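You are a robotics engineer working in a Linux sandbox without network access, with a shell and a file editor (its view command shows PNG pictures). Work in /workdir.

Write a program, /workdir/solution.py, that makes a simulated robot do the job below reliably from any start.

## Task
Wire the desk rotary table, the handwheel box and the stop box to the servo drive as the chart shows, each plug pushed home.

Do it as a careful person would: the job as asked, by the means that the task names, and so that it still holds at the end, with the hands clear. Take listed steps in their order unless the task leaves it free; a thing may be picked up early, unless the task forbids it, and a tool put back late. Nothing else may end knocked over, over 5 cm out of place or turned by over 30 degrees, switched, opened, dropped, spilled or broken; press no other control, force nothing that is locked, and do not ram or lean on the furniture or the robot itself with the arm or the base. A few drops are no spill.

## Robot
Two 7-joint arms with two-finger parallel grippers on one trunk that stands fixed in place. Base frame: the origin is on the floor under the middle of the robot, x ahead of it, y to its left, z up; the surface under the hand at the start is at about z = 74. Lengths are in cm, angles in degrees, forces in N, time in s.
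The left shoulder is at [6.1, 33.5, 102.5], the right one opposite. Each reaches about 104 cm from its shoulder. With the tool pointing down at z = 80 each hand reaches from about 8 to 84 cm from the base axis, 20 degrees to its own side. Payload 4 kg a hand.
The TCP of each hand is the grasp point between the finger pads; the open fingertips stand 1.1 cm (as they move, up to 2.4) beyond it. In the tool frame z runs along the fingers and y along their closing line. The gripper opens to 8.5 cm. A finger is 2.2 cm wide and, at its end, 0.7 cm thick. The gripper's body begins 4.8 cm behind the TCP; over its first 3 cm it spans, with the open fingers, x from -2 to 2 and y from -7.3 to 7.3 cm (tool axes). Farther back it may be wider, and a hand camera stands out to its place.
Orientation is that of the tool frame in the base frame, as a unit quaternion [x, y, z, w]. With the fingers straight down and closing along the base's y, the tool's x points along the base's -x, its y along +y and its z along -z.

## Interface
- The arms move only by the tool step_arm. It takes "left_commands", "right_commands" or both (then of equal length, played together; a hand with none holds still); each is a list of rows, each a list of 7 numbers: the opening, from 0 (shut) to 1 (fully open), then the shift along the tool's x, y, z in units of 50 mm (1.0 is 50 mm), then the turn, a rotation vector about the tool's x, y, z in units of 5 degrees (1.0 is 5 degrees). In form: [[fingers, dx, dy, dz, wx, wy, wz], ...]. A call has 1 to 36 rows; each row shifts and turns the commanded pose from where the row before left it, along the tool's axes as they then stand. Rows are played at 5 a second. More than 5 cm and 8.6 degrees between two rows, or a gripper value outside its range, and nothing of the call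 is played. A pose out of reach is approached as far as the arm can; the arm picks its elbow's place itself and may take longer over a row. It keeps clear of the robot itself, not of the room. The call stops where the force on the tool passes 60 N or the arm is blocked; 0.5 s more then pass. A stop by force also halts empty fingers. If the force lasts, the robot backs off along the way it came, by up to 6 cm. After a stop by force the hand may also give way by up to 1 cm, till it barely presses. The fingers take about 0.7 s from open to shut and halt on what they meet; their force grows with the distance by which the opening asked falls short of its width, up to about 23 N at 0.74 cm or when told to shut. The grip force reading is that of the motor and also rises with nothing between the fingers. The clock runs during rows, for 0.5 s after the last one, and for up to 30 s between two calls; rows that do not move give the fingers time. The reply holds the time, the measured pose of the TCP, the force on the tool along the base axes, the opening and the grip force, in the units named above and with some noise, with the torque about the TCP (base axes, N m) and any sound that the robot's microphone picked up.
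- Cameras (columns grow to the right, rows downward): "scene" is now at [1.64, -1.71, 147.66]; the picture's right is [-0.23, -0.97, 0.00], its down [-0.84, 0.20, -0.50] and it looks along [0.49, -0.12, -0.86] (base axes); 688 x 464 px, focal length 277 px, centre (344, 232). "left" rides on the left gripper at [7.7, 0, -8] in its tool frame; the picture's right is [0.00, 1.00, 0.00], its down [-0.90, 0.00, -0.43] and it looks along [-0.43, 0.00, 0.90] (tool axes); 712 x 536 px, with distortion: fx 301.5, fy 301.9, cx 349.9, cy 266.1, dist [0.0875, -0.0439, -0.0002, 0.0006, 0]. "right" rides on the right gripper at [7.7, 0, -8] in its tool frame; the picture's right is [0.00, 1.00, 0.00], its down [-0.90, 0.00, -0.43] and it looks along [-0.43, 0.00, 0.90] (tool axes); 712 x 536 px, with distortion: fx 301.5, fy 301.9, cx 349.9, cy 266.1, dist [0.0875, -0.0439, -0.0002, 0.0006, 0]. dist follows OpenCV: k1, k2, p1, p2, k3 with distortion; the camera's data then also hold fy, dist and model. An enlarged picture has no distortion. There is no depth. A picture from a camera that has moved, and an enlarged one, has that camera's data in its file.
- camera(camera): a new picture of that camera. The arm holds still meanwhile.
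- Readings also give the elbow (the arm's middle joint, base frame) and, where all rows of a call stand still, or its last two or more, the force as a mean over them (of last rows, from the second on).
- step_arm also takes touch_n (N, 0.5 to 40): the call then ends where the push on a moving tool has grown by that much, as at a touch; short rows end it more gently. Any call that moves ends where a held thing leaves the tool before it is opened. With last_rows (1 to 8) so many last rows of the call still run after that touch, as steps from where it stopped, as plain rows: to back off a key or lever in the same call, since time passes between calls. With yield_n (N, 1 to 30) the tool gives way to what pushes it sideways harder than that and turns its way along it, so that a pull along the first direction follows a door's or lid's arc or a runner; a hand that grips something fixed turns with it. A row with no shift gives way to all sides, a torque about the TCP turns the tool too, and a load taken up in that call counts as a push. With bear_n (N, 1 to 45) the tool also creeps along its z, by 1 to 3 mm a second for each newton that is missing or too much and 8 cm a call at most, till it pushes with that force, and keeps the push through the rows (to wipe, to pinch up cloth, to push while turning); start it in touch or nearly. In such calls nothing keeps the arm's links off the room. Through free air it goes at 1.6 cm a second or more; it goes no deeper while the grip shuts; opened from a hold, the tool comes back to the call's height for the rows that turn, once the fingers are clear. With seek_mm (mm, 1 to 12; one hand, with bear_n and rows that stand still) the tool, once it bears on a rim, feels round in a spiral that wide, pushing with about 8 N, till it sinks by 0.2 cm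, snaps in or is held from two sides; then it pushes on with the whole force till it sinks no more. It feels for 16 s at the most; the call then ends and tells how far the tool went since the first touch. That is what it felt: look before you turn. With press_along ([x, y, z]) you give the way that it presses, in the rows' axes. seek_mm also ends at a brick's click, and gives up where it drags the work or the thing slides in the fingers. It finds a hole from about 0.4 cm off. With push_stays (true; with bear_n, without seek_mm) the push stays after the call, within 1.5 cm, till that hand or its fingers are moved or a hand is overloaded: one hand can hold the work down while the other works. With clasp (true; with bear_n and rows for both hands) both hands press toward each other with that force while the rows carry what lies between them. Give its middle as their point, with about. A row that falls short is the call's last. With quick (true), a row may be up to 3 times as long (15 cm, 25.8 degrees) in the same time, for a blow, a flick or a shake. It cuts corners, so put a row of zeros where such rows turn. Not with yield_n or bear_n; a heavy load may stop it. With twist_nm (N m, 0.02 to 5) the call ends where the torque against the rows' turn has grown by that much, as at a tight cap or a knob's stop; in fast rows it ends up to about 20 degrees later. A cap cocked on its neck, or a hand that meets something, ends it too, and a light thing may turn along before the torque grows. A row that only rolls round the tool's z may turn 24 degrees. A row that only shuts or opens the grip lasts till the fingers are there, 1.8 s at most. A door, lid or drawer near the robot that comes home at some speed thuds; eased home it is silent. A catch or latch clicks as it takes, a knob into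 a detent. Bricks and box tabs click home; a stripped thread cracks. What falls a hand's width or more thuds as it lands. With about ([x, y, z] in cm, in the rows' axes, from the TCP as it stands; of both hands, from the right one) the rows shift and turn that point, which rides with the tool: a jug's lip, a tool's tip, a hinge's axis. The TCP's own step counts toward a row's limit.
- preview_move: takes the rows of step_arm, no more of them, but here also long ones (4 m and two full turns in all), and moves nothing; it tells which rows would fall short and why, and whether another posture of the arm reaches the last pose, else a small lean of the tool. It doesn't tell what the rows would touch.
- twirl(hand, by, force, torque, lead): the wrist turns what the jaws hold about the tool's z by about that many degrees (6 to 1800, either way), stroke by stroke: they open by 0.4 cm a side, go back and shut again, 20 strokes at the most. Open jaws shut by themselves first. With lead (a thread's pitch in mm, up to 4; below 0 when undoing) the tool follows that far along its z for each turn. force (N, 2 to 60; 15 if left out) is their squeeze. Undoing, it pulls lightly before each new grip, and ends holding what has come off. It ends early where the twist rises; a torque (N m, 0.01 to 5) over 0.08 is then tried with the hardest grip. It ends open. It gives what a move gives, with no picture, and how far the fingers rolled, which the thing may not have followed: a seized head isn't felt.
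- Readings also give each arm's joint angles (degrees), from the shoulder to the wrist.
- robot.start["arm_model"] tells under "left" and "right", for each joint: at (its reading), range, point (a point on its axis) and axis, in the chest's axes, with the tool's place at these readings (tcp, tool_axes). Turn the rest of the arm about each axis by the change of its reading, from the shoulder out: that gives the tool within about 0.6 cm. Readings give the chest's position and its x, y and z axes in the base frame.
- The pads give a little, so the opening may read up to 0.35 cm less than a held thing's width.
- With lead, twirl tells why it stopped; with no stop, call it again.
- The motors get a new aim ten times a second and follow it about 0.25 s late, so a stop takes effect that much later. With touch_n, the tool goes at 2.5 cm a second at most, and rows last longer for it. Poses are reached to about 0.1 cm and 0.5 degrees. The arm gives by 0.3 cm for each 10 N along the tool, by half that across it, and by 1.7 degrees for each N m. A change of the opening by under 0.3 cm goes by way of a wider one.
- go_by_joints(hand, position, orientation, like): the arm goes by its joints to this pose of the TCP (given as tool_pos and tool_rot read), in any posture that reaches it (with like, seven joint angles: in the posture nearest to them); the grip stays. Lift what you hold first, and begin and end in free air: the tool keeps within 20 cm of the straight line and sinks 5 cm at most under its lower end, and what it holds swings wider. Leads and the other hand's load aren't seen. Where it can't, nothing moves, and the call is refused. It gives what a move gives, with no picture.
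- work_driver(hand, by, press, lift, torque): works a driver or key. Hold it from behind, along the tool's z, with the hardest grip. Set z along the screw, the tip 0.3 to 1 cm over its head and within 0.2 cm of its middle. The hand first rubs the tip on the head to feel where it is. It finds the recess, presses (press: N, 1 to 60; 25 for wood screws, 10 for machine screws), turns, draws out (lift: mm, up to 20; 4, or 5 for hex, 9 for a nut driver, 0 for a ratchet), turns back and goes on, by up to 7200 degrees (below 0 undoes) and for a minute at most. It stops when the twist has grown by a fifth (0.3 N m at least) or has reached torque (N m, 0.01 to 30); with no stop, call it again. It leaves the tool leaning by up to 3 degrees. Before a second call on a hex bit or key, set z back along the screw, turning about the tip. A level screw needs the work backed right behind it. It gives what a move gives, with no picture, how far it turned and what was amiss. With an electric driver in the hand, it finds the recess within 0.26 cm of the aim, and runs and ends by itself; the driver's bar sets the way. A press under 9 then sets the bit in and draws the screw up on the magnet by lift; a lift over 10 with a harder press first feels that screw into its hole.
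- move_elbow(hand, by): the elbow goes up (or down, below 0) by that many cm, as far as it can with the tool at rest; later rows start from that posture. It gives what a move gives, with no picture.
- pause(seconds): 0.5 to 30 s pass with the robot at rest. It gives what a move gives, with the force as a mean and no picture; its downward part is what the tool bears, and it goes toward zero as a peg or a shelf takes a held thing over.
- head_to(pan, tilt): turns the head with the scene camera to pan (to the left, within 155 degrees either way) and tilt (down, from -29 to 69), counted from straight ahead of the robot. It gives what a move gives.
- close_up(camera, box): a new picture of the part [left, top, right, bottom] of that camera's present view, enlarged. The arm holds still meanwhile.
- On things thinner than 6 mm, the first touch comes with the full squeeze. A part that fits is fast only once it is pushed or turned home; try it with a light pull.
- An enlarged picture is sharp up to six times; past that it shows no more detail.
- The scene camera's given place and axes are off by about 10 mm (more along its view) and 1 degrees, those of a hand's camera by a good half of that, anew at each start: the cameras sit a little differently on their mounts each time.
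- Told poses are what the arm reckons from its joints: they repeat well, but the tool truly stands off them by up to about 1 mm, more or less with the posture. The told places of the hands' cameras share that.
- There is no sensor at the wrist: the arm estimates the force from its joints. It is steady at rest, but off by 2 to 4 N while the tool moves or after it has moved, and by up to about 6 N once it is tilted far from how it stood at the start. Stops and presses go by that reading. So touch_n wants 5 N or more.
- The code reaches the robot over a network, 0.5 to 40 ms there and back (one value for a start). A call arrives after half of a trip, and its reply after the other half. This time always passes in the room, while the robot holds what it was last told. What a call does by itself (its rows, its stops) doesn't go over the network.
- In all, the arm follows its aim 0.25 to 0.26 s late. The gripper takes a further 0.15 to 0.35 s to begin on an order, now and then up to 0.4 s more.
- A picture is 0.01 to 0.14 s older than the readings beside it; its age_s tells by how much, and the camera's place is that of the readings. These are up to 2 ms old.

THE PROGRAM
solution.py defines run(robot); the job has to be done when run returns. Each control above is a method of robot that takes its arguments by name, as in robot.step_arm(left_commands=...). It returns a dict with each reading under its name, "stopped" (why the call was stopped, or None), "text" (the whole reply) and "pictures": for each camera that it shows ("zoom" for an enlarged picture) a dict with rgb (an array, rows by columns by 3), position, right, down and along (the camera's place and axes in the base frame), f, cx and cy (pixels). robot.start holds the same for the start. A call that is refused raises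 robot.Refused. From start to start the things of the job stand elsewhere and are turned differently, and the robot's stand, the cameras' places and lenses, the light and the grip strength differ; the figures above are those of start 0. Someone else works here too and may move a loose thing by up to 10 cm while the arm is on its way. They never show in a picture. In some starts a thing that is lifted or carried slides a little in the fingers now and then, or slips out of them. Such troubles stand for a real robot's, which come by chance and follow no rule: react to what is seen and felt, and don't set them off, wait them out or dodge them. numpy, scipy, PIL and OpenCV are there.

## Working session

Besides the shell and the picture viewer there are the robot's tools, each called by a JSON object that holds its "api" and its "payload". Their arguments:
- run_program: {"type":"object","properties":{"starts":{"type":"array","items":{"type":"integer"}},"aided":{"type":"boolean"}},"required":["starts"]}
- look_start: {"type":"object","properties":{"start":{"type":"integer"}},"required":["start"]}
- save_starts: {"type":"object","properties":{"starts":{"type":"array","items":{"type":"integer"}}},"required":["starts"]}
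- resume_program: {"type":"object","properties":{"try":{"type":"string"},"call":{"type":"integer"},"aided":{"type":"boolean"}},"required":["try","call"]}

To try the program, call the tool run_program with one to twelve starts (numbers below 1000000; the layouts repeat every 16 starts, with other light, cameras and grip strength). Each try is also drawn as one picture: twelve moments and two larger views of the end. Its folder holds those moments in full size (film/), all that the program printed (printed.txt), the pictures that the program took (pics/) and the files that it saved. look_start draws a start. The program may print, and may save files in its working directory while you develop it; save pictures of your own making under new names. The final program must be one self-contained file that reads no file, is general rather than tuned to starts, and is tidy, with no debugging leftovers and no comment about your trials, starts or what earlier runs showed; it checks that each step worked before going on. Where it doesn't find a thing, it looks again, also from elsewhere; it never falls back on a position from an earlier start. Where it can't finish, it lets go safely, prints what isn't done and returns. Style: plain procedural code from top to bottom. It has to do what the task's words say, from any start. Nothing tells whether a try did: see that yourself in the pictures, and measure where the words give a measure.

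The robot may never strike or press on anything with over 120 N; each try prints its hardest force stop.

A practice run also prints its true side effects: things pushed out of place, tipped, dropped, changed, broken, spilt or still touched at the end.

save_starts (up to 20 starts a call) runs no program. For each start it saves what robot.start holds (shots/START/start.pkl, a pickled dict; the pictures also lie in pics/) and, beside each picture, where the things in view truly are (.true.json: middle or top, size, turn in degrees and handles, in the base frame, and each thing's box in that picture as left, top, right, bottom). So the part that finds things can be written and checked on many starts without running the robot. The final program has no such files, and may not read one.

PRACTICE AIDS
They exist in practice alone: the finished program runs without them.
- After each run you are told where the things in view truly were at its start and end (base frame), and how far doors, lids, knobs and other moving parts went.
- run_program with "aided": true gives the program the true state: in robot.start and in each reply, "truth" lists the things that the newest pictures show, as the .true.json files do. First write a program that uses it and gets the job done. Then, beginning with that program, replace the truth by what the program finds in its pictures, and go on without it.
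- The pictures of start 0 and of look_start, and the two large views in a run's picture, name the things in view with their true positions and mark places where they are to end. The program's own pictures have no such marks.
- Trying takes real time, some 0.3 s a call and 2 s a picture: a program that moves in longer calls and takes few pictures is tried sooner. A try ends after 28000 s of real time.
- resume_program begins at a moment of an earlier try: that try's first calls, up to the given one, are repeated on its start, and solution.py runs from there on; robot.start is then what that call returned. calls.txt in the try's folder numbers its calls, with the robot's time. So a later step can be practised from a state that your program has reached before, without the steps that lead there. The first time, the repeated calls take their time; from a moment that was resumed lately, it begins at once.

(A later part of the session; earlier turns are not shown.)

```bash
cd /workdir && wc -l main.py dbg.py build.py && cat build.py
```

```text
 1050 main.py
   78 dbg.py
    7 build.py
 1135 total
import sys,base64
# build.py [maxstep] [try call]
mx=int(sys.argv[1]) if len(sys.argv)>1 else 99
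st='';call=0
if len(sys.argv)>3:
    call=int(sys.argv[3]); st=base64.b64encode(open(f'runs/{sys.argv[2]}/state{call:03d}.bin','rb').read()).decode()
open('solution.py','w').write(open('main.py').read()+f'\n_MAXSTEP={mx}\n_CALL={call}\n_STATE={st!r}\n'+open('dbg.py').read())
```

```bash
cd /workdir && sed -n 1,420p main.py
```

```text
"""Wire the rotary table, the handwheel box and the stop box to the servo drive.

The program finds the sockets with the hand cameras, pairs them by matching their labels with the
words on the chart, draws each lead to its own side of the bench so that the leads cannot wind
round each other, pushes the plugs home one by one and at last looks at every plug again.

Lengths are in cm, angles in degrees, forces in N. A hand's attitude is (yaw, roll, pitch): with
all zero it points down and holds a plug that points along +x; roll turns about that plug and
pitch lifts its nose. Row coordinates are (out from the devices' fronts, to the left along them,
up from the bench).
"""
import itertools
from types import SimpleNamespace

import cv2
import numpy as np
from scipy import ndimage
from scipy.optimize import least_squares, linear_sum_assignment, minimize
from scipy.spatial.transform import Rotation

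COLOURS = ("orange", "green", "blue", "yellow")
SIDE = {"left": 1, "right": -1}
UP = np.array([0.0, 0.0, 1.0])

# The robot.
POINTING_DOWN = np.diag([-1.0, 1.0, -1.0])
CAMERA_MOUNT = np.array([7.7, 0.0, -8.0])
SHOULDER = np.array([6.1, 33.5, 102.5])
WRIST_LENGTH = 31.0
WRIST_REACH = 70.5
FINGERTIP = 2.4
FULL_OPENING = 8.5
BENCH_HEIGHT = 74.0

# The parts. Places on a plug count from its middle toward its nose.
PLUG_RADIUS = 0.72
PLUG_NOSE = 2.5
PLUG_SHOULDER = 1.4
PLUG_BODY = ((-1.6, 0.57), (-1.25, PLUG_RADIUS), (0.8, PLUG_RADIUS))
PLUG_BOOT = ((-2.5, 0.27), (-1.6, 0.5))
CABLE_RADIUS = 0.25
LEAD_SPAN = 44.0
SOCKET_RADIUS = 0.42
SOCKET_HEIGHT = 4.2

CELL = 0.1
CARRY_HEIGHT = 7.5
MOST_STEPS = 45


# ---------------------------------------------------------------- geometry

def heading(yaw):
    return np.array([np.cos(np.radians(yaw)), np.sin(np.radians(yaw)), 0.0])


def yaw_of(vector):
    return np.degrees(np.arctan2(vector[1], vector[0]))


def wrapped(angle):
    return (angle + 180) % 360 - 180


def hand_yaw(hand, yaw):
    """The same yaw, counted within the one turn that this hand's wrist covers."""
    return SIDE[hand] * ((SIDE[hand] * yaw + 90) % 360 - 90)


def tool_axes(attitude):
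    yaw, roll, pitch = attitude
    return Rotation.from_euler("ZXY", [yaw, roll, -pitch], degrees=True).as_matrix() @ POINTING_DOWN


def row_axes(job):
    return np.array([-heading(job.row_yaw), heading(job.row_yaw + 90), UP])


def to_row(job, points):
    return (np.asarray(points) - job.row_origin) @ row_axes(job).T


def from_row(job, points):
    return np.asarray(points) @ row_axes(job) + job.row_origin


def lattice(first, second, third):
    return np.stack(np.meshgrid(first, second, third, indexing="ij"), -1).astype(float)


def distance_to_rod(points, middle, direction, half_length):
    offset = points - middle
    along = np.clip(offset @ direction, -half_length, half_length)
    return np.linalg.norm(offset - along[..., None] * direction, axis=-1)


# ---------------------------------------------------------------- moving

def tool_pose(job, hand):
    return (np.array(job.now[hand + "_tool_pos"]),
            Rotation.from_quat(job.now[hand + "_tool_rot"]).as_matrix())


def tool_attitude(job, hand):
    turn = Rotation.from_matrix(tool_pose(job, hand)[1] @ POINTING_DOWN)
    yaw, roll, pitch = turn.as_euler("ZXY", degrees=True)
    return np.array([hand_yaw(hand, yaw), roll, -pitch])


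def play(job, hand, rows, **options):
    """Play rows of (shift, turn) at the hand's set opening; True if nothing stopped them."""
    opening = job.opening[hand] / FULL_OPENING
    rows = [[opening] + [float(value) / 5 for value in row] for row in rows]
    for first in range(0, len(rows), 36):
        job.now = job.robot.step_arm(**{hand + "_commands": rows[first:first + 36]}, **options)
        job.heard += str(job.now.get("heard", ""))
        if job.now["stopped"]:
            return False
    return True


def move(job, hand, waypoints, pace=4.5, settle=0, **options):
    """Go through (position, attitude) waypoints in straight lines; True if the hand arrived."""
    position, axes = tool_pose(job, hand)
    attitude = tool_attitude(job, hand)
    rows = []
    for goal, goal_attitude in waypoints:
        shift, turn = goal - position, np.asarray(goal_attitude) - attitude
        count = int(max(np.linalg.norm(shift) / pace, np.abs(turn).sum() / 8.4)) + 1
        for _ in range(count):
            attitude = attitude + turn / count
            next_axes = tool_axes(attitude)
            twist = Rotation.from_matrix(axes.T @ next_axes).as_rotvec(degrees=True)
            rows.append([*(axes.T @ shift / count), *twist])
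            axes = next_axes
        position = goal
    if not play(job, hand, rows + [[0] * 6] * settle, **options):
        return False
    reached, reached_axes = tool_pose(job, hand)
    return np.linalg.norm(reached - position) < 0.6 and np.abs(reached_axes - axes).max() < 0.06


def slide(job, hand, shift, pace, **options):
    """Shift the hand's aim by a vector of the base frame; True if nothing stopped it."""
    count = int(np.linalg.norm(shift) / pace) + 1
    step = tool_pose(job, hand)[1].T @ shift / count
    return play(job, hand, [[*step, 0, 0, 0]] * count, **options)


def set_fingers(job, hand, opening):
    job.opening[hand] = opening
    play(job, hand, [[0] * 6] * 2)
    return job.now[hand + "_grip_width"]


def way_up(job, hand, height):
    """The waypoint that draws the hand back along its fingers till their tips are that high."""
    position, axes = tool_pose(job, hand)
    missing = max(0.0, height + FINGERTIP - to_row(job, position)[2])
    return position + axes[:, 2] * missing / axes[2, 2], tool_attitude(job, hand)


def park(job, hand):
    """Take the hand out of the head camera's view of the work."""
    rest = np.array([28.0, 50.0 * SIDE[hand], BENCH_HEIGHT + 24])
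    move(job, hand, [way_up(job, hand, 10), (rest, (60 * SIDE[hand], 0, 0))])


# ---------------------------------------------------------------- cameras

def as_view(job, camera, picture):
    """A picture with its camera's data. `error` is shared, so it follows later calibration."""
    axes = np.stack([picture["right"], picture["down"], picture["along"]], 1)
    origin = np.array(picture["position"])
    if camera in SIDE:
        position, tool = tool_pose(job, camera)
        origin = position + tool @ CAMERA_MOUNT
    return SimpleNamespace(camera=camera, rgb=picture["rgb"], origin=origin, axes=axes,
                           focal=np.array([picture["f"], picture.get("fy", picture["f"])]),
                           centre=np.array([picture["cx"], picture["cy"]]),
                           dist=picture.get("dist"), error=job.camera_error[camera])


def project(view, points, error=None):
    """Pixels of base-frame points; `error` is the camera's shift and turn on its mount."""
    error = view.error if error is None else error
    local = (points - view.origin) @ view.axes - error[:3]
    local = local @ cv2.Rodrigues(np.radians(error[3:]))[0]
    depth = np.maximum(local[..., 2], 0.1)
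    x, y = local[..., 0] / depth, local[..., 1] / depth
    if view.dist is not None:
        k1, k2, p1, p2, k3 = view.dist
        r2 = np.minimum(x * x + y * y, 2.4)
        scale = 1 + k1 * r2 + k2 * r2 ** 2 + k3 * r2 ** 3
        x, y = (x * scale + 2 * p1 * x * y + p2 * (r2 + 2 * x * x),
                y * scale + 2 * p2 * x * y + p1 * (r2 + 2 * y * y))
    return np.stack([x, y], -1) * view.focal + view.centre - 0.5


def look(job, camera, points=None):
    """A new picture; with points, one that is enlarged to the part that shows them."""
    if points is None:
        job.whole_view[camera] = as_view(job, camera, job.robot.camera(camera=camera)["pictures"][camera])
        return job.whole_view[camera]
    whole = SimpleNamespace(**vars(job.whole_view[camera]))
    if camera in SIDE:
        position, tool = tool_pose(job, camera)
        whole.origin, whole.axes = position + tool @ CAMERA_MOUNT, tool @ job.mount_axes[camera]
    pixels = project(whole, np.reshape(points, (-1, 3)))
    size = np.array(whole.rgb.shape[1::-1])
    low = np.clip(pixels.min(0), 0, size - 60)
    high = np.clip(pixels.max(0), low + 60, size)
    reply = job.robot.close_up(camera=camera, box=[int(value) for value in (*low, *high)])
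    return as_view(job, camera, reply["pictures"]["zoom"])


def resample(view, points):
    """The picture's colours at a sheet of points, and which of the points it shows."""
    pixels = project(view, points).astype(np.float32)
    shown = ((pixels > 1) & (pixels < np.array(view.rgb.shape[1::-1]) - 2)).all(-1)
    rgb = cv2.remap(view.rgb, pixels[..., 0], pixels[..., 1], cv2.INTER_LINEAR,
                    borderMode=cv2.BORDER_REPLICATE)
    return rgb, shown


def tint(rgb):
    """Logarithms of red over green and of blue over green."""
    level = np.log(cv2.GaussianBlur(rgb.astype(np.float32), (0, 0), 0.7) + 12)
    return level[..., [0, 2]] - level[..., [1]]


def colour_masks(job, rgb):
    """For each lead colour, where it is; tints count from that of the bench."""
    red, blue = np.moveaxis(tint(rgb) - job.bench_tint, -1, 0)
    reddish = red > 0.25 - 0.25 * blue
    return {"orange": reddish & (red > 0.43) & (blue < -0.18),
            "green": (red < -0.28) & (blue < -0.05),
            "blue": (blue - red > 0.42) & (blue > 0.25),
            "yellow": ~reddish & (red > -0.02) & (blue < -0.45)}


def blobs(mask, least_area):
    """The connected parts of a mask as arrays of (row, column), the largest first."""
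    labels, _ = ndimage.label(mask, np.ones((3, 3)))
    parts = [np.argwhere(labels[box] == number) + [box[0].start, box[1].start]
             for number, box in enumerate(ndimage.find_objects(labels), 1)]
    return sorted((part for part in parts if len(part) >= least_area), key=len, reverse=True)


def main_axis(points):
    """Middle and direction of a cloud of points, and its spread along and across that."""
    middle = points.mean(0)
    _, spread, axes = np.linalg.svd(points - middle, full_matrices=False)
    return middle, axes[0], spread / np.sqrt(len(points))


# ---------------------------------------------------------------- finding the sockets

def find_drive(job):
    """Set the row's frame roughly, from the long black box that stands on the green bench."""
    step = 0.25
    points = lattice(np.arange(12, 100, step), np.arange(-70, 70, step), BENCH_HEIGHT)[:, :, 0]
    rgb, shown = resample(look(job, "scene"), points)
    tints, grey = tint(rgb), rgb.mean(2)
    green = blobs(shown & (tints[..., 0] < -0.02) & (tints.sum(2) < -0.16), 10000)
    if not green:
        return False
    bench = tuple(green[0].T)
    job.bench_tint = np.median(tints[bench], 0)
    outline = cv2.convexHull(green[0][:, ::-1].astype(np.int32))
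    on_bench = cv2.fillConvexPoly(np.zeros(grey.shape, np.uint8), outline, 1) > 0
    dark = on_bench & shown & (grey < 0.55 * np.median(grey[bench]))
    for part in blobs(ndimage.binary_opening(dark, np.ones((6, 6))), 600):
        columns = np.unique(part[:, 1])
        front = points[[part[part[:, 1] == column, 0].min() for column in columns], columns]
        middle, direction, spread = main_axis(front[len(front) // 5:-len(front) // 5])
        if 20 < len(columns) * step < 45 and spread[1] < 0.35:
            job.row_origin = middle
            job.row_yaw = yaw_of(direction * np.sign(direction[1])) - 90
            places = to_row(job, points[bench])
            job.bench_depth = np.percentile(places[np.abs(places[:, 1]) < 25, 0], 99)
            return True
    return False


def roundness(rgb, step):
    """How well each place is ringed by a socket's edge, and how busy its surroundings are."""
    level = cv2.GaussianBlur(np.log(rgb.astype(np.float32).mean(2) + 25), (0, 0), 0.04 / step)
    slope = (cv2.Sobel(level, -1, 1, 0) + 1j * cv2.Sobel(level, -1, 0, 1)) / (8 * step)
    edges = slope ** 2 / (np.abs(slope) ** 2 + 0.25)
    span = np.arange(-round(1.5 / step), round(1.5 / step) + 1) * step
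    offset = span[None] + 1j * span[:, None]
    weight = np.exp(-0.5 * ((np.abs(offset) - SOCKET_RADIUS) / 0.1) ** 2)
    ring = weight * np.exp(2j * np.angle(offset)) / weight.sum()
    beside = ((np.abs(offset.real) > 0.8) & (np.abs(offset.imag) < 0.6)).astype(np.float32)
    return (cv2.filter2D(edges.real, -1, ring.real) + cv2.filter2D(edges.imag, -1, ring.imag),
            cv2.filter2D(np.abs(edges), -1, beside / beside.sum()))


def front_sheet(job, middle, half_width, low, high, step):
    """Points on the devices' fronts around `middle`, laid out as they read."""
    offsets = lattice(0, np.arange(half_width, -half_width, -step), np.arange(high, low, -step))
    return middle + offsets[0].swapaxes(0, 1) @ row_axes(job)


def peak_point(score, points, row, column):
    """The place of a peak of `score`, finer than its cells."""
    near = np.s_[max(row - 3, 0):row + 4, max(column - 3, 0):column + 4]
    weight = np.maximum(score[near] - 0.8 * score[row, column], 0)
    return np.tensordot(weight, points[near], 2) / weight.sum()


def sockets_in(job, view):
    """Sightings of sockets in a hand camera's picture."""
    step = 0.05
    points = front_sheet(job, job.row_origin, 45, -1, 9, step)
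    rgb, shown = resample(view, points)
    ring, busy = roundness(rgb, step)
    peaks = (ring == ndimage.maximum_filter(ring, 21)) & (ring - busy > 0.25) & (busy < 0.13)
    sightings = []
    for row, column in np.argwhere(peaks & ndimage.minimum_filter(shown, 41)):
        point = peak_point(ring, points, row, column)
        ray = point - view.origin
        place = view.origin + ray * (job.row_origin[2] + SOCKET_HEIGHT - view.origin[2]) / ray[2]
        sightings.append(SimpleNamespace(view=view, pixel=project(view, point), place=place))
    return sightings


def group_sightings(job, sightings):
    """Sightings gathered by socket, from left to right; stray ones are left out."""
    places = to_row(job, [sighting.place for sighting in sightings])
    free = np.abs(places[:, 0] - np.median(places[:, 0])) < 2.2
    groups = []
    while free.any():
        near = (np.linalg.norm(places[:, None] - places, axis=2) < 2.8) & free & free[:, None]
        members = np.flatnonzero(near[near.sum(1).argmax()])
        free[members] = False
        if len(members) > 1:
            groups.append((-places[members, 1].mean(), [sightings[index] for index in members]))
    return [group for _, group in sorted(groups, key=lambda entry: entry[0])]


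def adjust(job, groups):
    """Solve for the sockets' places and the hand cameras' errors together; set the row's frame."""
    def misfit(values):
        errors, places = dict(zip(SIDE, values[:12].reshape(2, 6))), values[12:].reshape(-1, 3)
        terms = [(project(sighting.view, place, errors[sighting.view.camera]) - sighting.pixel) / 0.7
                 for place, group in zip(places, groups) for sighting in group]
        out, left, up = to_row(job, places).T
        off_line = out - np.polyval(np.polyfit(left, out, 1), left)
        return np.concatenate(terms + [values[:12] / 0.6, off_line / 0.04, (up - up.mean()) / 0.04])

    guess = [np.median([sighting.place for sighting in group], 0) for group in groups]
    result = least_squares(misfit, np.concatenate([np.zeros(12), *guess]), loss="soft_l1", f_scale=1.5)
    for hand, error in zip(SIDE, result.x[:12].reshape(2, 6)):
        job.camera_error[hand][:] = error
    places = result.x[12:].reshape(-1, 3)
    middle, direction, _ = main_axis(places)
    job.row_origin = middle - SOCKET_HEIGHT * UP
    job.row_yaw = yaw_of(direction * np.sign(direction[1])) - 90
    return places, np.percentile(np.abs(result.fun), 90)


def make_socket(job, place, group):
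    """A socket with the picture of its label. Only the drive has light letters on a dark front."""
    points = front_sheet(job, place, 2.85, 1.2, 3.1, 0.04)
    sheets = [resample(sighting.view, points) for sighting in group]
    sizes = [shown.all() * cv2.contourArea(cv2.convexHull(
        project(sighting.view, points).reshape(-1, 2).astype(np.float32)))
        for sighting, (_, shown) in zip(group, sheets)]
    grey = sheets[int(np.argmax(sizes))][0].mean(2).astype(np.float32)
    ink = grey - np.median(grey[-4:], 0)
    on_drive = ink.mean() > 0
    ink = np.maximum(ink if on_drive else -ink, 0)
    marked = ink > 0.5 * np.percentile(ink, 97)
    rows, columns = np.flatnonzero(marked.mean(1) > 0.1), np.flatnonzero(marked.mean(0) > 0.05)
    if len(rows) and len(columns):
        ink = ink[rows[0]:rows[-1] + 1, columns[0]:columns[-1] + 1]
    return SimpleNamespace(place=place, label=ink, on_drive=on_drive, colour=None, filled=False)


def view_fronts(job, hand, shift):
    """Pictures of this hand's half of the row, from attitudes that differ enough to calibrate."""
    views = []
    side = SIDE[hand]
    job.opening[hand] = FULL_OPENING
    for out, left, yaw, pitch in ((10, 17, 80, 0), (1, 22, 35, 15), (0, 23, 0, 20), (3, 14, 0, 0), (0, 3, 10, 20)):
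        attitude = (job.row_yaw + side * yaw, 0, pitch)
        target = from_row(job, [out, side * (left + shift), SOCKET_HEIGHT])
        position = target - tool_axes(attitude) @ (CAMERA_MOUNT + 23 * job.mount_axes[hand][:, 2])
        move(job, hand, [(position, attitude)], settle=1)
        views.append(look(job, hand))
    park(job, hand)
    return views


def find_sockets(job):
    """Find all sockets, two for each lead, and calibrate the hand cameras on them."""
    views = []
    for shift in (0, 6, -4):
        for hand in SIDE:
            views += view_fronts(job, hand, shift)
        for _ in range(3):
            sightings = [sighting for view in views for sighting in sockets_in(job, view)]
            groups = group_sightings(job, sightings) if sightings else []
            if len(groups) < 3:
                break
            places, misfit = adjust(job, groups)
        else:
            sockets = [make_socket(job, place, group) for place, group in zip(places, groups)]
            on_drive = sum(socket.on_drive for socket in sockets)
            if misfit < 4 and on_drive == len(sockets) - on_drive == len(COLOURS):
                job.sockets = sockets
                return True
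    return False


def calibrate_head(job):
    """Make the head camera agree with the hands on the sockets of the light boxes."""
    step = 0.05
```

```bash
cd /workdir && sed -n '421,$p' main.py
```

```text
    places = np.array([socket.place for socket in job.sockets if not socket.on_drive])
    view = look(job, "scene", places[:, None] + lattice((-5, 5), (-5, 5), 0).reshape(-1, 3))
    sheets = [front_sheet(job, place, 5, -7, 7, step) for place in places]
    scores = [np.subtract(*roundness(resample(view, sheet)[0], step)) for sheet in sheets]
    common = sum(ndimage.gaussian_filter(ndimage.maximum_filter(score, 21), 4) for score in scores)
    shift = np.unravel_index(common.argmax(), common.shape)
    pixels = []
    for sheet, score in zip(sheets, scores):
        score = np.where(np.linalg.norm(sheet - sheet[shift], axis=2) < 1.6, score, -1)
        pixels.append(project(view, sheet[np.unravel_index(score.argmax(), score.shape)]))
    view.error[:] = least_squares(lambda error: np.append(project(view, places, error) - pixels, error),
                                  np.zeros(6), loss="soft_l1").x


# ---------------------------------------------------------------- reading the chart

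def chart_bars(job, view):
    """The ends (left, right) of each colour's bar on the chart, in pixels."""
    grey = view.rgb.mean(2)
    behind_row = project(view, from_row(job, [[-4, 30, 8], [-4, -30, 8]]))
    bars = {}
    for colour, mask in colour_masks(job, view.rgb).items():
        for part in blobs(ndimage.binary_opening(mask, np.ones((3, 3))), 150):
            middle, direction, spread = main_axis(part[:, ::-1])
            beside = middle + np.outer([-3, 3], [-direction[1], direction[0]]) * spread[1]
            paper = ndimage.map_coordinates(grey, beside.T[::-1], order=0).max()
            if (4 * spread[1] < spread[0] < 25 * spread[1] and paper > np.median(grey) * 0.9
                    and middle[1] < np.interp(middle[0], *behind_row.T)):
                reach = direction * np.sign(direction[0]) * spread[0] * np.sqrt(3)
                bars[colour] = np.array([middle - reach, middle + reach])
                break
    return bars


def word_match(label, field):
    """How well a socket's label matches a word anywhere in a field of the chart, at most 1."""
    best = -1.0
    for width, stretch in itertools.product(range(56, 124, 2), (0.8, 0.9, 1.0, 1.12, 1.25)):
        height = int(np.clip(stretch * width * label.shape[0] / label.shape[1], 6, 40))
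        word = np.pad(cv2.resize(label, (width, height), interpolation=cv2.INTER_AREA), 2)
        best = max(best, cv2.matchTemplate(field, word, cv2.TM_CCOEFF_NORMED).max())
    return best


def read_chart(job, half_width):
    """Give each socket the colour of the chart's row that bears its label."""
    region = from_row(job, lattice((-12, -28), (-half_width, half_width), (2, 32)))
    view = look(job, "scene", region)
    bars = chart_bars(job, view)
    if len(bars) < len(COLOURS):
        return False
    order = sorted(bars, key=lambda colour: bars[colour][:, 1].mean())
    ends = [[x, 32 + 64 * row] for row in range(len(order)) for x in (140, 280)]
    warp, _ = cv2.findHomography(np.concatenate([bars[colour] for colour in order]), np.array(ends, float))
    if warp is None:
        return False
    ink = 255 - cv2.warpPerspective(view.rgb.mean(2).astype(np.float32), warp, (420, 280))
    for on_drive, columns in ((True, np.s_[:140]), (False, np.s_[280:])):
        sockets = [socket for socket in job.sockets if socket.on_drive == on_drive]
        match = np.array([[word_match(socket.label, ink[14 + 64 * row:70 + 64 * row, columns])
                           for row in range(len(order))] for socket in sockets])
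        chosen = linear_sum_assignment(-match)
        if match[chosen].min() < 0.55:
            return False
        for socket, row in zip(sockets, chosen[1]):
            socket.colour = order[row]
    return True


# ---------------------------------------------------------------- finding the leads

def cells_at(plan, layer, points):
    """A layer of a plan of the bench, read at base-frame points."""
    index = np.rint((points[..., :2] - plan.points[0, 0, :2]) / CELL).astype(int)
    index = np.clip(index, 0, np.array(layer.shape) - 1)
    return layer[index[..., 0], index[..., 1]]


def patch(place, yaw, along, across):
    """Points of a level patch, by their distances along and across a heading."""
    return place + lattice(along, across, 0).reshape(-1, 3) @ [heading(yaw), heading(yaw + 90), UP]


def match_plug(plan, own, other, bodies, yaws):
    """The best (score, place, yaw) for a plug whose coloured body is at one of `bodies`."""
    parts = ((own + 0.4 * other, np.linspace(-1.3, 0.7, 9), np.linspace(-0.6, 0.6, 7), 1.0),
             (own, np.linspace(-1.3, 0.7, 9), (-0.95, -0.85, 0.85, 0.95), -0.5),
             (own, (0.95, 1.1), np.linspace(-0.6, 0.6, 5), -0.3),
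             (own, (1.8, 2.1, 2.4), (-0.15, 0.15), -0.2),
             (plan.dark - own, (-2.2, -2.0, -1.8), (-0.2, 0, 0.2), 0.4),
             (own, (-2.8, -3.0, -3.2), (-0.1, 0.1), 0.2))
    best = (-np.inf, None, None)
    for yaw in yaws:
        places = bodies + 0.4 * heading(yaw)
        score = sum(weight * cells_at(plan, layer, patch(places[:, None], yaw, along, across)).mean(1)
                    for layer, along, across, weight in parts)
        if score.max() > best[0]:
            best = (score.max(), places[score.argmax()], yaw)
    return best


def plugs_on(plan, colour):
    """The plugs of one colour that lie on the bench, the clearest first."""
    own = cv2.GaussianBlur(plan.masks[colour].astype(np.float32), (0, 0), 1)
    other = (plan.leads & ~plan.masks[colour]).astype(np.float32)
    bulk = cv2.GaussianBlur(own, (0, 0), 0.6 / CELL)
    peaks = np.argwhere((bulk == ndimage.maximum_filter(bulk, 15)) & (bulk > 0.42))
    matches = []
    for row, column in sorted(peaks, key=lambda peak: -bulk[tuple(peak)])[:8]:
        wide, fine = np.linspace(-0.5, 0.5, 5), np.linspace(-0.2, 0.2, 9)
        _, place, yaw = match_plug(plan, own, other, patch(plan.points[row, column], 0, wide, wide),
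                                   range(0, 360, 10))
        matches.append(match_plug(plan, own, other, patch(place, yaw, fine - 0.4, fine),
                                  yaw + np.arange(-8, 9, 2)))
    plugs = []
    for score, place, yaw in sorted(matches, key=lambda match: -match[0]):
        if score > 0.8 and all(np.linalg.norm(place - plug.place) > 1.3 for plug in plugs):
            plugs.append(SimpleNamespace(colour=colour, place=place, yaw=wrapped(yaw), score=score,
                                         radius=PLUG_RADIUS))
    return plugs


def plan_of_bench(job, views, corners):
    """What the pictures show of the bench between the corners, as seen from straight above."""
    low, high = np.reshape(corners, (-1, 3)).min(0), np.reshape(corners, (-1, 3)).max(0)
    points = lattice(np.arange(low[0], high[0], CELL), np.arange(low[1], high[1], CELL),
                     job.row_origin[2] + PLUG_RADIUS)[:, :, 0]
    rgb = np.zeros(points.shape, np.uint8)
    dark, edges = np.zeros((2, *points.shape[:2]), np.float32)
    seen = np.zeros(points.shape[:2], bool)
    in_front = to_row(job, points)[..., 0] > 0.8
    for view in views:
        part, shown = resample(view, points)
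        shown &= in_front & ~seen
        if shown.any():
            level = cv2.GaussianBlur(np.log(part.astype(np.float32) + 12), (0, 0), 1.2)
            rgb[shown] = part[shown]
            dark[shown] = np.clip(2.5 - 3.2 * part.max(2) / np.median(part.max(2)[shown]), 0, 1)[shown]
            edges[shown] = cv2.morphologyEx(level, cv2.MORPH_GRADIENT, np.ones((5, 5))).max(2)[shown]
            seen |= shown
    masks = {colour: mask & seen for colour, mask in colour_masks(job, rgb).items()}
    plan = SimpleNamespace(points=points, rgb=rgb, masks=masks, dark=dark, bare=seen & (edges < 0.2),
                           leads=np.any(list(masks.values()), 0), plugs=[])
    for colour in COLOURS:
        plan.plugs += plugs_on(plan, colour)[:len(empty_sockets(job, colour))]
    return plan


def survey(job):
    """A plan of the whole working area from the head camera."""
    depth = (0, job.bench_depth + 3)
    views = [look(job, "scene", from_row(job, lattice(depth, span, 0))) for span in ((-3, 60), (-56, 3))]
    return plan_of_bench(job, views, from_row(job, lattice(depth, (-56, 60), 0)))


def empty_sockets(job, colour):
    return [socket for socket in job.sockets if socket.colour == colour and not socket.filled]


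def bare_spot(job, plan, wish):
    """A place near `wish` where a plug can lie with room all round it."""
    room = ndimage.distance_transform_edt(np.pad(plan.bare, 1))[1:-1, 1:-1] * CELL
    out = to_row(job, plan.points)[..., 0]
    cost = np.linalg.norm(plan.points - wish, axis=2) + 5 * np.maximum(0, 4.8 - room)
    cost[(out < 9) | (out > job.bench_depth - 6)] = np.inf
    return plan.points[np.unravel_index(cost.argmin(), cost.shape)]


# ---------------------------------------------------------------- measuring a plug closely

def colour_evidence(job, view, colour):
    """From 1 where a pixel has this colour to -1 where not, bearing glare and shade."""
    rgb = cv2.GaussianBlur(view.rgb.astype(np.float32), (0, 0), 1)
    red, green, blue = np.moveaxis(rgb, -1, 0)
    excess, limit = {"orange": (red - blue, 0.38), "yellow": (red - blue, 0.42),
                     "green": (green - red, 0.26), "blue": (blue - red, 0.18)}[colour]
    return np.clip((excess / (rgb.max(2) + 12) - limit) / 0.1, -1, 1)


def outline_of(view, place, direction, profile):
    across = np.cross(direction, UP)
    across /= np.linalg.norm(across)
    angles = np.linspace(0, 2 * np.pi, 32, endpoint=False)[:, None]
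    circle = np.cos(angles) * across + np.sin(angles) * np.cross(direction, across)
    rings = np.concatenate([place + along * direction + radius * circle for along, radius in profile])
    return cv2.convexHull(project(view, rings).astype(np.float32))


def sum_inside(running_sum, outline):
    """The sum of a picture inside a polygon, from its running sums along the rows."""
    corners = outline.reshape(-1, 2).astype(float)
    sides = np.roll(corners, -1, 0) - corners
    samples = corners + sides * np.linspace(0.025, 0.975, 20)[:, None, None]
    sums = ndimage.map_coordinates(running_sum, [samples[..., 1], samples[..., 0] - 0.5], order=1, mode="nearest")
    return sums.mean(0) @ sides[:, 1] * np.sign(cv2.contourArea(outline, True))


def fit_plug(job, view, colour, pose_of, guesses, steps):
    """The values for which pose_of(values) = (place, direction) best covers the plug's coloured
    body in the picture, and the share of that outline which has the colour."""
    running_sum = np.cumsum(colour_evidence(job, view, colour), 1, dtype=float)

    def cover(values):
        body, boot = (outline_of(view, *pose_of(values), profile) for profile in (PLUG_BODY, PLUG_BOOT))
        hidden_area, hidden = cv2.intersectConvexConvex(body, boot)
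        hidden_sum = sum_inside(running_sum, hidden) if hidden_area > 1 else 0
        return sum_inside(running_sum, body) - hidden_sum, cv2.contourArea(body) - hidden_area

    values = np.array(max(guesses, key=lambda guess: cover(guess)[0]), float)
    for _ in range(2):
        simplex = np.vstack([values, values + np.diag(steps)])
        values = minimize(lambda trial: -cover(trial)[0], values, method="Nelder-Mead",
                          options={"initial_simplex": simplex, "xatol": 0.005, "fatol": 0.5, "maxfev": 400}).x
    total, area = cover(values)
    return values, (1 + total / max(area, 1)) / 2


def measure_hold(job, hand, view, hold):
    """How the plug lies in the fingers, or None if it is not there."""
    position, axes = tool_pose(job, hand)

    def pose_of(values):
        dip = np.radians(values[3])
        return position + axes @ values[:3], axes @ [-np.cos(dip), 0, np.sin(dip)]

    guesses = [[hold.place[0] + slip, 0, hold.place[2], hold.dip + dip]
               for slip in (-0.8, -0.4, 0, 0.4, 0.8) for dip in (-30, -15, 0, 15)]
    values, share = fit_plug(job, view, hold.colour, pose_of, guesses, (0.2, 0.1, 0.2, 5))
    if share < 0.75 or abs(values[1]) > 0.5 or np.linalg.norm(values[:3] - hold.place) > 2.5:
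        return None
    return SimpleNamespace(colour=hold.colour, place=values[:3], dip=values[3], share=share)


# ---------------------------------------------------------------- choosing a grip

def hand_points(opening):
    """Points on the outside of the fingers, the gripper's body and the camera, in the tool frame."""
    half = opening / 2
    profile = np.array([(1.1, half + 0.7, FINGERTIP), (1.1, half + 0.7, 0.6), (1.35, half + 1.4, 0.3),
                        (1.5, half + 3.2, -2.7), (1.5, 6.9, -6.5), (2.0, 6.9, -7.8)])
    edge = np.concatenate([np.linspace(a, b, 4) for a, b in zip(profile, profile[1:])])
    inner = [(1.1, half, FINGERTIP), (2.0, half + 1.2, -2.2), (2.0, 2.0, -4.8), (3.8, 2.0, -7.8), (4.8, 4.8, -16)]
    fingers = np.vstack([edge, inner])[:, None] * lattice((-1, 0, 1), (-1, 1), 1).reshape(-1, 3)
    camera = CAMERA_MOUNT + lattice((-2.5, 0, 2.8), (-2.3, 0, 2.3), (2, -2))
    return np.vstack([fingers.reshape(-1, 3), camera.reshape(-1, 3)])


def clearance(job, points):
    """The least distance from the points to the devices, their controls, the chart and the plugs that are in."""
    out, left, up = to_row(job, points).T
    ends = to_row(job, [job.sockets[0].place, job.sockets[-1].place])[:, 1]
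    beyond = np.maximum(left - ends[0], ends[1] - left) - 3.8
    gaps = [np.max([out + setback, up - height, beyond - wider], 0).min()
            for setback, height, wider in ((0, 8, 0), (1, 12.5, 0), (9, 36, 10))]
    inward = heading(job.row_yaw)
    gaps += [distance_to_rod(points, socket.place - 2.2 * inward, inward, 2.2).min() - 1
             for socket in job.sockets if socket.filled]
    return min(gaps)


def strain(hand, position, attitude):
    """0 for a pose that the arm takes with ease, more for an awkward one, infinite beyond its reach."""
    offset = position - WRIST_LENGTH * tool_axes(attitude)[:, 2] - SHOULDER * [1, SIDE[hand], 1]
    twist = SIDE[hand] * (attitude[0] - yaw_of(offset))
    if np.linalg.norm(offset) > WRIST_REACH or not -35 < twist < 290 or not -70 < SIDE[hand] * attitude[0] < 250:
        return np.inf
    return (0.1 * max(0, -twist) + 0.2 * max(0, SIDE[hand] * attitude[0] - 180)
            + 4 * max(0, 25.5 - np.linalg.norm(offset)))


def finger_room(plan, thing):
    """The (cost, opening, place along the thing) at which the fingers meet the least of other leads."""
    other = plan.leads & ~plan.masks[thing.colour]
    is_plug = thing.radius == PLUG_RADIUS
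    neighbours = [plug for plug in plan.plugs if plug is not thing]
    options = []
    for gap, along in itertools.product((0.45, 0.28, 0.75, 1.1), (-0.35, -0.8) if is_plug else (0,)):
        length = along + np.linspace(-1.2, 1.2, 13)
        inside = thing.radius + gap
        cost = 2 * abs(gap - 0.45) + 8 * (along < -0.5)
        cost += 400 * cells_at(plan, other, patch(thing.place, thing.yaw, length,
< truncated lines 282-320 >
...earance(job, np.vstack([body - back * axes[:, 2] for back in (0, 1.5, 3, 4.5)])) > 0.3:
            best = SimpleNamespace(hand=hand, position=position, attitude=attitude, opening=width,
                                   cost=cost, thing=thing)
    return best


def cable_bits(plan, colour):
    """Straight bits of a lead's cable, about 1.5 cm apart."""
    points = plan.points[plan.masks[colour]]
    bits = []
    free = np.ones(len(points), bool)
    while free.any():
        apart = np.linalg.norm(points - points[free.argmax()], axis=1)
        free &= apart > 1.5
        if (apart < 1.5).sum() > 70:
            middle, direction, spread = main_axis(points[apart < 1.5])
            if spread[0] > 0.75 and spread[1] < 0.23:
                bits.append(SimpleNamespace(colour=colour, place=middle, yaw=yaw_of(direction), radius=CABLE_RADIUS))
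    return bits


# ---------------------------------------------------------------- picking up and laying down

def look_at_bench(job, hand, place):
    return plan_of_bench(job, [look(job, hand)], place + lattice((-9, 9), (-9, 9), 0))


def pick_up(job, grip):
    """Close in on the thing, looking twice on the way, and grip it. Gives the hold, or None."""
    hand, thing = grip.hand, grip.thing
    for height, tolerance in ((11, 6), (4.5, 1.2)):
        job.opening[hand] = grip.opening
        above = grip.position - height * tool_axes(grip.attitude)[:, 2]
        if not move(job, hand, [(above, grip.attitude)]):
            return None
        plan = look_at_bench(job, hand, thing.place)
        things = plan.plugs if thing.radius == PLUG_RADIUS else cable_bits(plan, thing.colour)
        things = [(np.linalg.norm(seen.place - thing.place), seen) for seen in things if seen.colour == thing.colour]
        moved, thing = min(things, key=lambda entry: entry[0], default=(np.inf, None))
        grip = choose_grip(job, plan, thing, [hand]) if moved < tolerance else None
        if grip is None or grip.cost > job.cost_limit + 15:
            return None
    fingers = tool_axes(grip.attitude)[:, 2]
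    if abs(grip.opening - job.opening[hand]) > 0.1:
        set_fingers(job, hand, grip.opening)
    if not move(job, hand, [(grip.position - 1.5 * fingers, grip.attitude)], pace=2):
        return None
    slide(job, hand, 1.7 * fingers, 0.25, touch_n=7)
    if (grip.position - tool_pose(job, hand)[0]) @ fingers > thing.radius:
        return None
    if abs(set_fingers(job, hand, 0) - 2 * thing.radius + 0.05) > 0.33:
        set_fingers(job, hand, grip.opening)
        return None
    position, axes = tool_pose(job, hand)
    place = axes.T @ (thing.place - (PLUG_RADIUS - thing.radius) * UP - position)
    return SimpleNamespace(colour=thing.colour, place=place * [1, 0, 1], dip=grip.attitude[2])


def lay_down(job, hand, hold, place, yaw):
    """Carry what the hand holds to a place on the bench and let go of it there."""
    poses = []
    for roll, pitch in itertools.product((0, -10, 10, -20, 20), (0, -10, 10, -20, 20)):
        attitude = (hand_yaw(hand, yaw), roll, np.clip(hold.dip, -20, 20) + pitch)
        position = place - tool_axes(attitude) @ hold.place
        cost = min(strain(hand, position, attitude), 100) + 0.3 * abs(roll) + 0.5 * abs(pitch)
        poses.append((cost, position, attitude))
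    _, position, attitude = min(poses, key=lambda pose: pose[0])
    move(job, hand, [way_up(job, hand, CARRY_HEIGHT - 1), (position + (CARRY_HEIGHT - 1) * UP, attitude),
                     (position + 1.5 * UP, attitude)], pace=3)
    slide(job, hand, (position[2] + 0.1 - tool_pose(job, hand)[0][2]) * UP, 0.35, touch_n=7)
    set_fingers(job, hand, job.now[hand + "_grip_width"] + 1)


# ---------------------------------------------------------------- plugging in

def socket_pose(job, hand, hold, place):
    """The hand's (position, attitude) with the held plug home in a socket, or None if there is none."""
    options = []
    for roll in range(-30, 31, 5):
        attitude = (job.row_yaw, roll, hold.dip)
        axes = tool_axes(attitude)
        position = place - PLUG_SHOULDER * heading(job.row_yaw) - axes @ hold.place
        cost = strain(hand, position + 1.5 * heading(job.row_yaw), attitude) + 0.2 * abs(roll)
        if np.isfinite(cost) and clearance(job, position + hand_points(2 * PLUG_RADIUS) @ axes.T) > -0.1:
            options.append((cost, position, attitude))
    return min(options, key=lambda option: option[0])[1:] if options else None


def sight_socket(job, view, socket):
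    """The socket's place as this picture shows it between the fingers."""
    step = 0.025
    points = front_sheet(job, socket.place, 1.6, -1.6, 1.6, step)
    ring, _ = roundness(resample(view, points)[0], step)
    near = np.where(np.linalg.norm(points - socket.place, axis=2) < 0.35, ring, 0)
    if near.max() < 0.3:
        return socket.place
    return peak_point(ring, points, *np.unravel_index(near.argmax(), near.shape))


def push_home(job, hand, home):
    """Push the plug in from just before its socket; True once it has snapped home."""
    inward = heading(job.row_yaw)
    along = [float(value) for value in tool_pose(job, hand)[1].T @ inward]

    def short():
        return (home - tool_pose(job, hand)[0]) @ inward

    job.heard = ""
    slide(job, hand, (short() + 0.3) * inward, 0.15, touch_n=8)
    for reach in (4, 7):
        if short() > PLUG_NOSE - PLUG_SHOULDER - 0.35 and "snap" not in job.heard:
            play(job, hand, [[0] * 6] * 3, bear_n=12, seek_mm=reach, press_along=along)
    for force in (18, 26):
        if short() < PLUG_NOSE - PLUG_SHOULDER - 0.2 and "snap" not in job.heard:
            if slide(job, hand, (max(short(), 0) + 0.09 * force) * inward, 0.25, touch_n=force):
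                slide(job, hand, -0.08 * force * inward, 0.5)
    return "snap" in job.heard and "pop" not in job.heard.split("snap")[-1]


def plug_in(job, hand, hold, socket):
    """Carry the held plug to its socket, aim it by sight, push it home and let go."""
    inward = heading(job.row_yaw)
    pose = socket_pose(job, hand, hold, socket.place)
    if pose is None:
        return False
    home, attitude = pose
    lifted, lifted_attitude = way_up(job, hand, CARRY_HEIGHT - 1)
    route = [(lifted - heading(lifted_attitude[0]), lifted_attitude),
             (home - 5 * inward + (CARRY_HEIGHT - SOCKET_HEIGHT) * UP, attitude), (home - 2.2 * inward, attitude)]
    if not move(job, hand, route, pace=2.5, settle=1):
        return False
    for _ in range(3):
        position, axes = tool_pose(job, hand)
        view = look(job, hand, position + lattice((-5.5, 3), (-2, 2), (1, 2.5)) @ axes.T)
        seen = measure_hold(job, hand, view, hold) if job.now[hand + "_grip_width"] > 1 else None
        if seen is None:
            return False
        if abs(seen.dip - hold.dip) < 5:
            seen.dip = hold.dip
        hold = seen
        pose = socket_pose(job, hand, hold, sight_socket(job, view, socket))
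        if pose is None:
            return False
        home, attitude = pose
        if not move(job, hand, [(home - 1.5 * inward, attitude)], pace=0.5):
            return False
        if push_home(job, hand, home):
            set_fingers(job, hand, 2.8)
            socket.filled = True
            move(job, hand, [(tool_pose(job, hand)[0] - 0.6 * inward + 1.5 * UP, attitude)])
            return True
        slide(job, hand, -(2.2 - (home - tool_pose(job, hand)[0]) @ inward) * inward, 0.4)
    return False


# ---------------------------------------------------------------- deciding what comes next

def lead_layout(job, plan, colour):
    """A lead's sockets and loose plugs; the inner plug is the one for the drive."""
    drive, device = sorted((s for s in job.sockets if s.colour == colour), key=lambda s: not s.on_drive)
    drive_at, device_at = to_row(job, [drive.place, device.place])[:, 1]
    side = np.sign(device_at - drive_at)
    plugs = sorted((plug for plug in plan.plugs if plug.colour == colour),
                   key=lambda plug: side * to_row(job, plug.place)[1])
    lead = SimpleNamespace(colour=colour, drive=drive, device=device, drive_at=drive_at, side=side,
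                           width=abs(device_at - drive_at), inner=None, outer=None)
    if len(plugs) == 2:
        lead.inner, lead.outer = plugs
    elif plugs:
        middle = to_row(job, plan.points[plan.masks[colour]].mean(0))[1]
        is_outer = drive.filled or (not device.filled and side * (to_row(job, plugs[0].place)[1] - middle) > 0)
        lead.inner, lead.outer = (None, plugs[0]) if is_outer else (plugs[0], None)
    return lead


def needs_drawing(job, lead):
    """Whether a loose lead still reaches over to the other side of the bench."""
    if lead.drive.filled or lead.device.filled or job.draws[lead.colour] >= 3:
        return False
    return lead.inner is None or lead.side * (lead.drive_at - to_row(job, lead.inner.place)[1]) > 8


def lane_end(job, plan, leads, lead):
    """Where the outer plug has to go for the inner one to end before its socket."""
    def crossing(other):
        places = to_row(job, plan.points[plan.masks[other.colour]])
        nearest = np.argsort(np.abs(places[:, 1] - lead.drive_at))[:200]
        return np.median(places[nearest, 0]) if len(nearest) else np.inf

    nearer = any(other.side == lead.side and crossing(other) < crossing(lead) for other in leads)
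    out = job.bench_depth - 7 if nearer else 13
    run = np.sqrt(LEAD_SPAN ** 2 - (out - crossing(lead)) ** 2)
    return bare_spot(job, plan, from_row(job, [out, lead.drive_at + lead.side * (run - 2.5), PLUG_RADIUS]))


def wanted_steps(job, plan, leads):
    """The steps of the present stage as (lead, plug, socket, cost); no socket means drawing aside."""
    steps = [(lead, lead.outer, None, 6 * len(blobs(plan.masks[lead.colour], 40)))
             for lead in leads if needs_drawing(job, lead)]
    steps = steps or [(lead, lead.inner, lead.drive, 0.5 * lead.width) for lead in leads if not lead.drive.filled]
    open_leads = [lead for lead in leads if not lead.device.filled]
    return steps or [(lead, lead.outer, lead.device, lead.width) for lead in open_leads
                     if not any(other.side == lead.side and other.width < lead.width for other in open_leads)]


def shift_lead(job, plan, lead, plug):
    """Bring out a plug that cannot be seen or gripped, by drawing on its lead somewhere else."""
    bits = cable_bits(plan, lead.colour)
    others = [other for other in (lead.inner, lead.outer) if other is not None and other is not plug]
    anchors = [socket.place for socket in (lead.drive, lead.device) if socket.filled]
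    if not bits:
        return
    known = (anchors + [other.place for other in others] + [bits[0].place])[0]
    end = plug.place if plug else max(bits, key=lambda bit: np.linalg.norm(bit.place - known)).place
    options = []
    for thing in bits + others:
        apart = np.linalg.norm(thing.place - end)
        on_bench = to_row(job, thing.place)[0] < job.bench_depth - 1
        if apart > 4 and on_bench and all(np.linalg.norm(thing.place - anchor) > 13 for anchor in anchors):
            grip = choose_grip(job, plan, thing)
            if grip and grip.cost < job.cost_limit:
                options.append((grip.cost + apart, grip))
    if not options:
        return
    grip = min(options, key=lambda option: option[0])[1]
    start = grip.thing.place
    out = to_row(job, start)[0]
    goal = start + 6 * (start - end) / np.linalg.norm(start - end) - np.clip(15 - out, -5, 5) * heading(job.row_yaw)
    goal = from_row(job, np.clip(to_row(job, goal), [8, -50, 0], [job.bench_depth - 5, 52, grip.thing.radius]))
    hold = pick_up(job, grip)
    if hold:
        lay_down(job, grip.hand, hold, goal, tool_attitude(job, grip.hand)[0])
    else:
        job.failures.append((grip.hand, start))
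    park(job, grip.hand)


def do_next_step(job):
    """Look over the bench and do the easiest of the steps that are due."""
    plan = survey(job)
    leads = [lead_layout(job, plan, colour) for colour in COLOURS]
    steps = wanted_steps(job, plan, leads)
    options = []
    for lead, plug, socket, cost in steps:
        grip = choose_grip(job, plan, plug) if plug else None
        if grip and grip.cost < job.cost_limit:
            options.append((cost + grip.cost, lead, grip, socket))
    if not options:
        lead, plug, _, _ = steps[job.shifts % len(steps)]
        job.shifts += 1
        shift_lead(job, plan, lead, plug)
        job.cost_limit += 5
        return
    _, lead, grip, socket = min(options, key=lambda option: option[0])
    hand = grip.hand
    hold = pick_up(job, grip)
    if hold is None:
        job.failures.append((hand, grip.thing.place))
    elif socket is None:
        job.draws[lead.colour] += 1
        place = lane_end(job, plan, leads, lead)
        lay_down(job, hand, hold, place, job.row_yaw + 95 * lead.side)
    elif not plug_in(job, hand, hold, socket):
        if job.now[hand + "_grip_width"] > 0.2:
            wish = socket.place - 12 * heading(job.row_yaw)
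            lay_down(job, hand, hold, bare_spot(job, plan, wish), job.row_yaw)
    park(job, hand)


# ---------------------------------------------------------------- the job

def wire_up(job):
    """Do the whole job; gives what is not done, or None."""
    for hand in SIDE:
        park(job, hand)
    for pan, tilt in ((0, 55), (15, 48), (-15, 48), (0, 40)):
        job.now = job.robot.head_to(pan=pan, tilt=tilt)
        if find_drive(job):
            break
    else:
        return "the servo drive was not found, so nothing is wired"
    if not find_sockets(job):
        return "the sockets were not all found, so nothing is wired"
    calibrate_head(job)
    if not any(read_chart(job, half_width) for half_width in (32, 42, 55)):
        return "the chart could not be read, so nothing is wired"
    for _ in range(MOST_STEPS):
        do_next_step(job)
        if all(socket.filled for socket in job.sockets):
            return None
    return "no plug is home in: " + ", ".join(
        f"the {'drive' if socket.on_drive else 'device'} socket of the {socket.colour} lead"
        for socket in job.sockets if not socket.filled)


def new_job(robot):
    job = SimpleNamespace(
        robot=robot, now=robot.start, heard="", opening=dict.fromkeys(SIDE, FULL_OPENING),
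        camera_error={camera: np.zeros(6) for camera in ("scene", *SIDE)}, whole_view={}, mount_axes={},
        row_origin=BENCH_HEIGHT * UP, row_yaw=0.0, bench_depth=None, bench_tint=None, sockets=[],
        draws=dict.fromkeys(COLOURS, 0), shifts=0, failures=[], cost_limit=40)
    for hand in SIDE:
        job.whole_view[hand] = as_view(job, hand, robot.start["pictures"][hand])
        job.mount_axes[hand] = tool_pose(job, hand)[1].T @ job.whole_view[hand].axes
    return job


def run(robot):
    job = new_job(robot)
    undone = wire_up(job)
    print(f"Not done: {undone}." if undone else "All plugs are home.")
```

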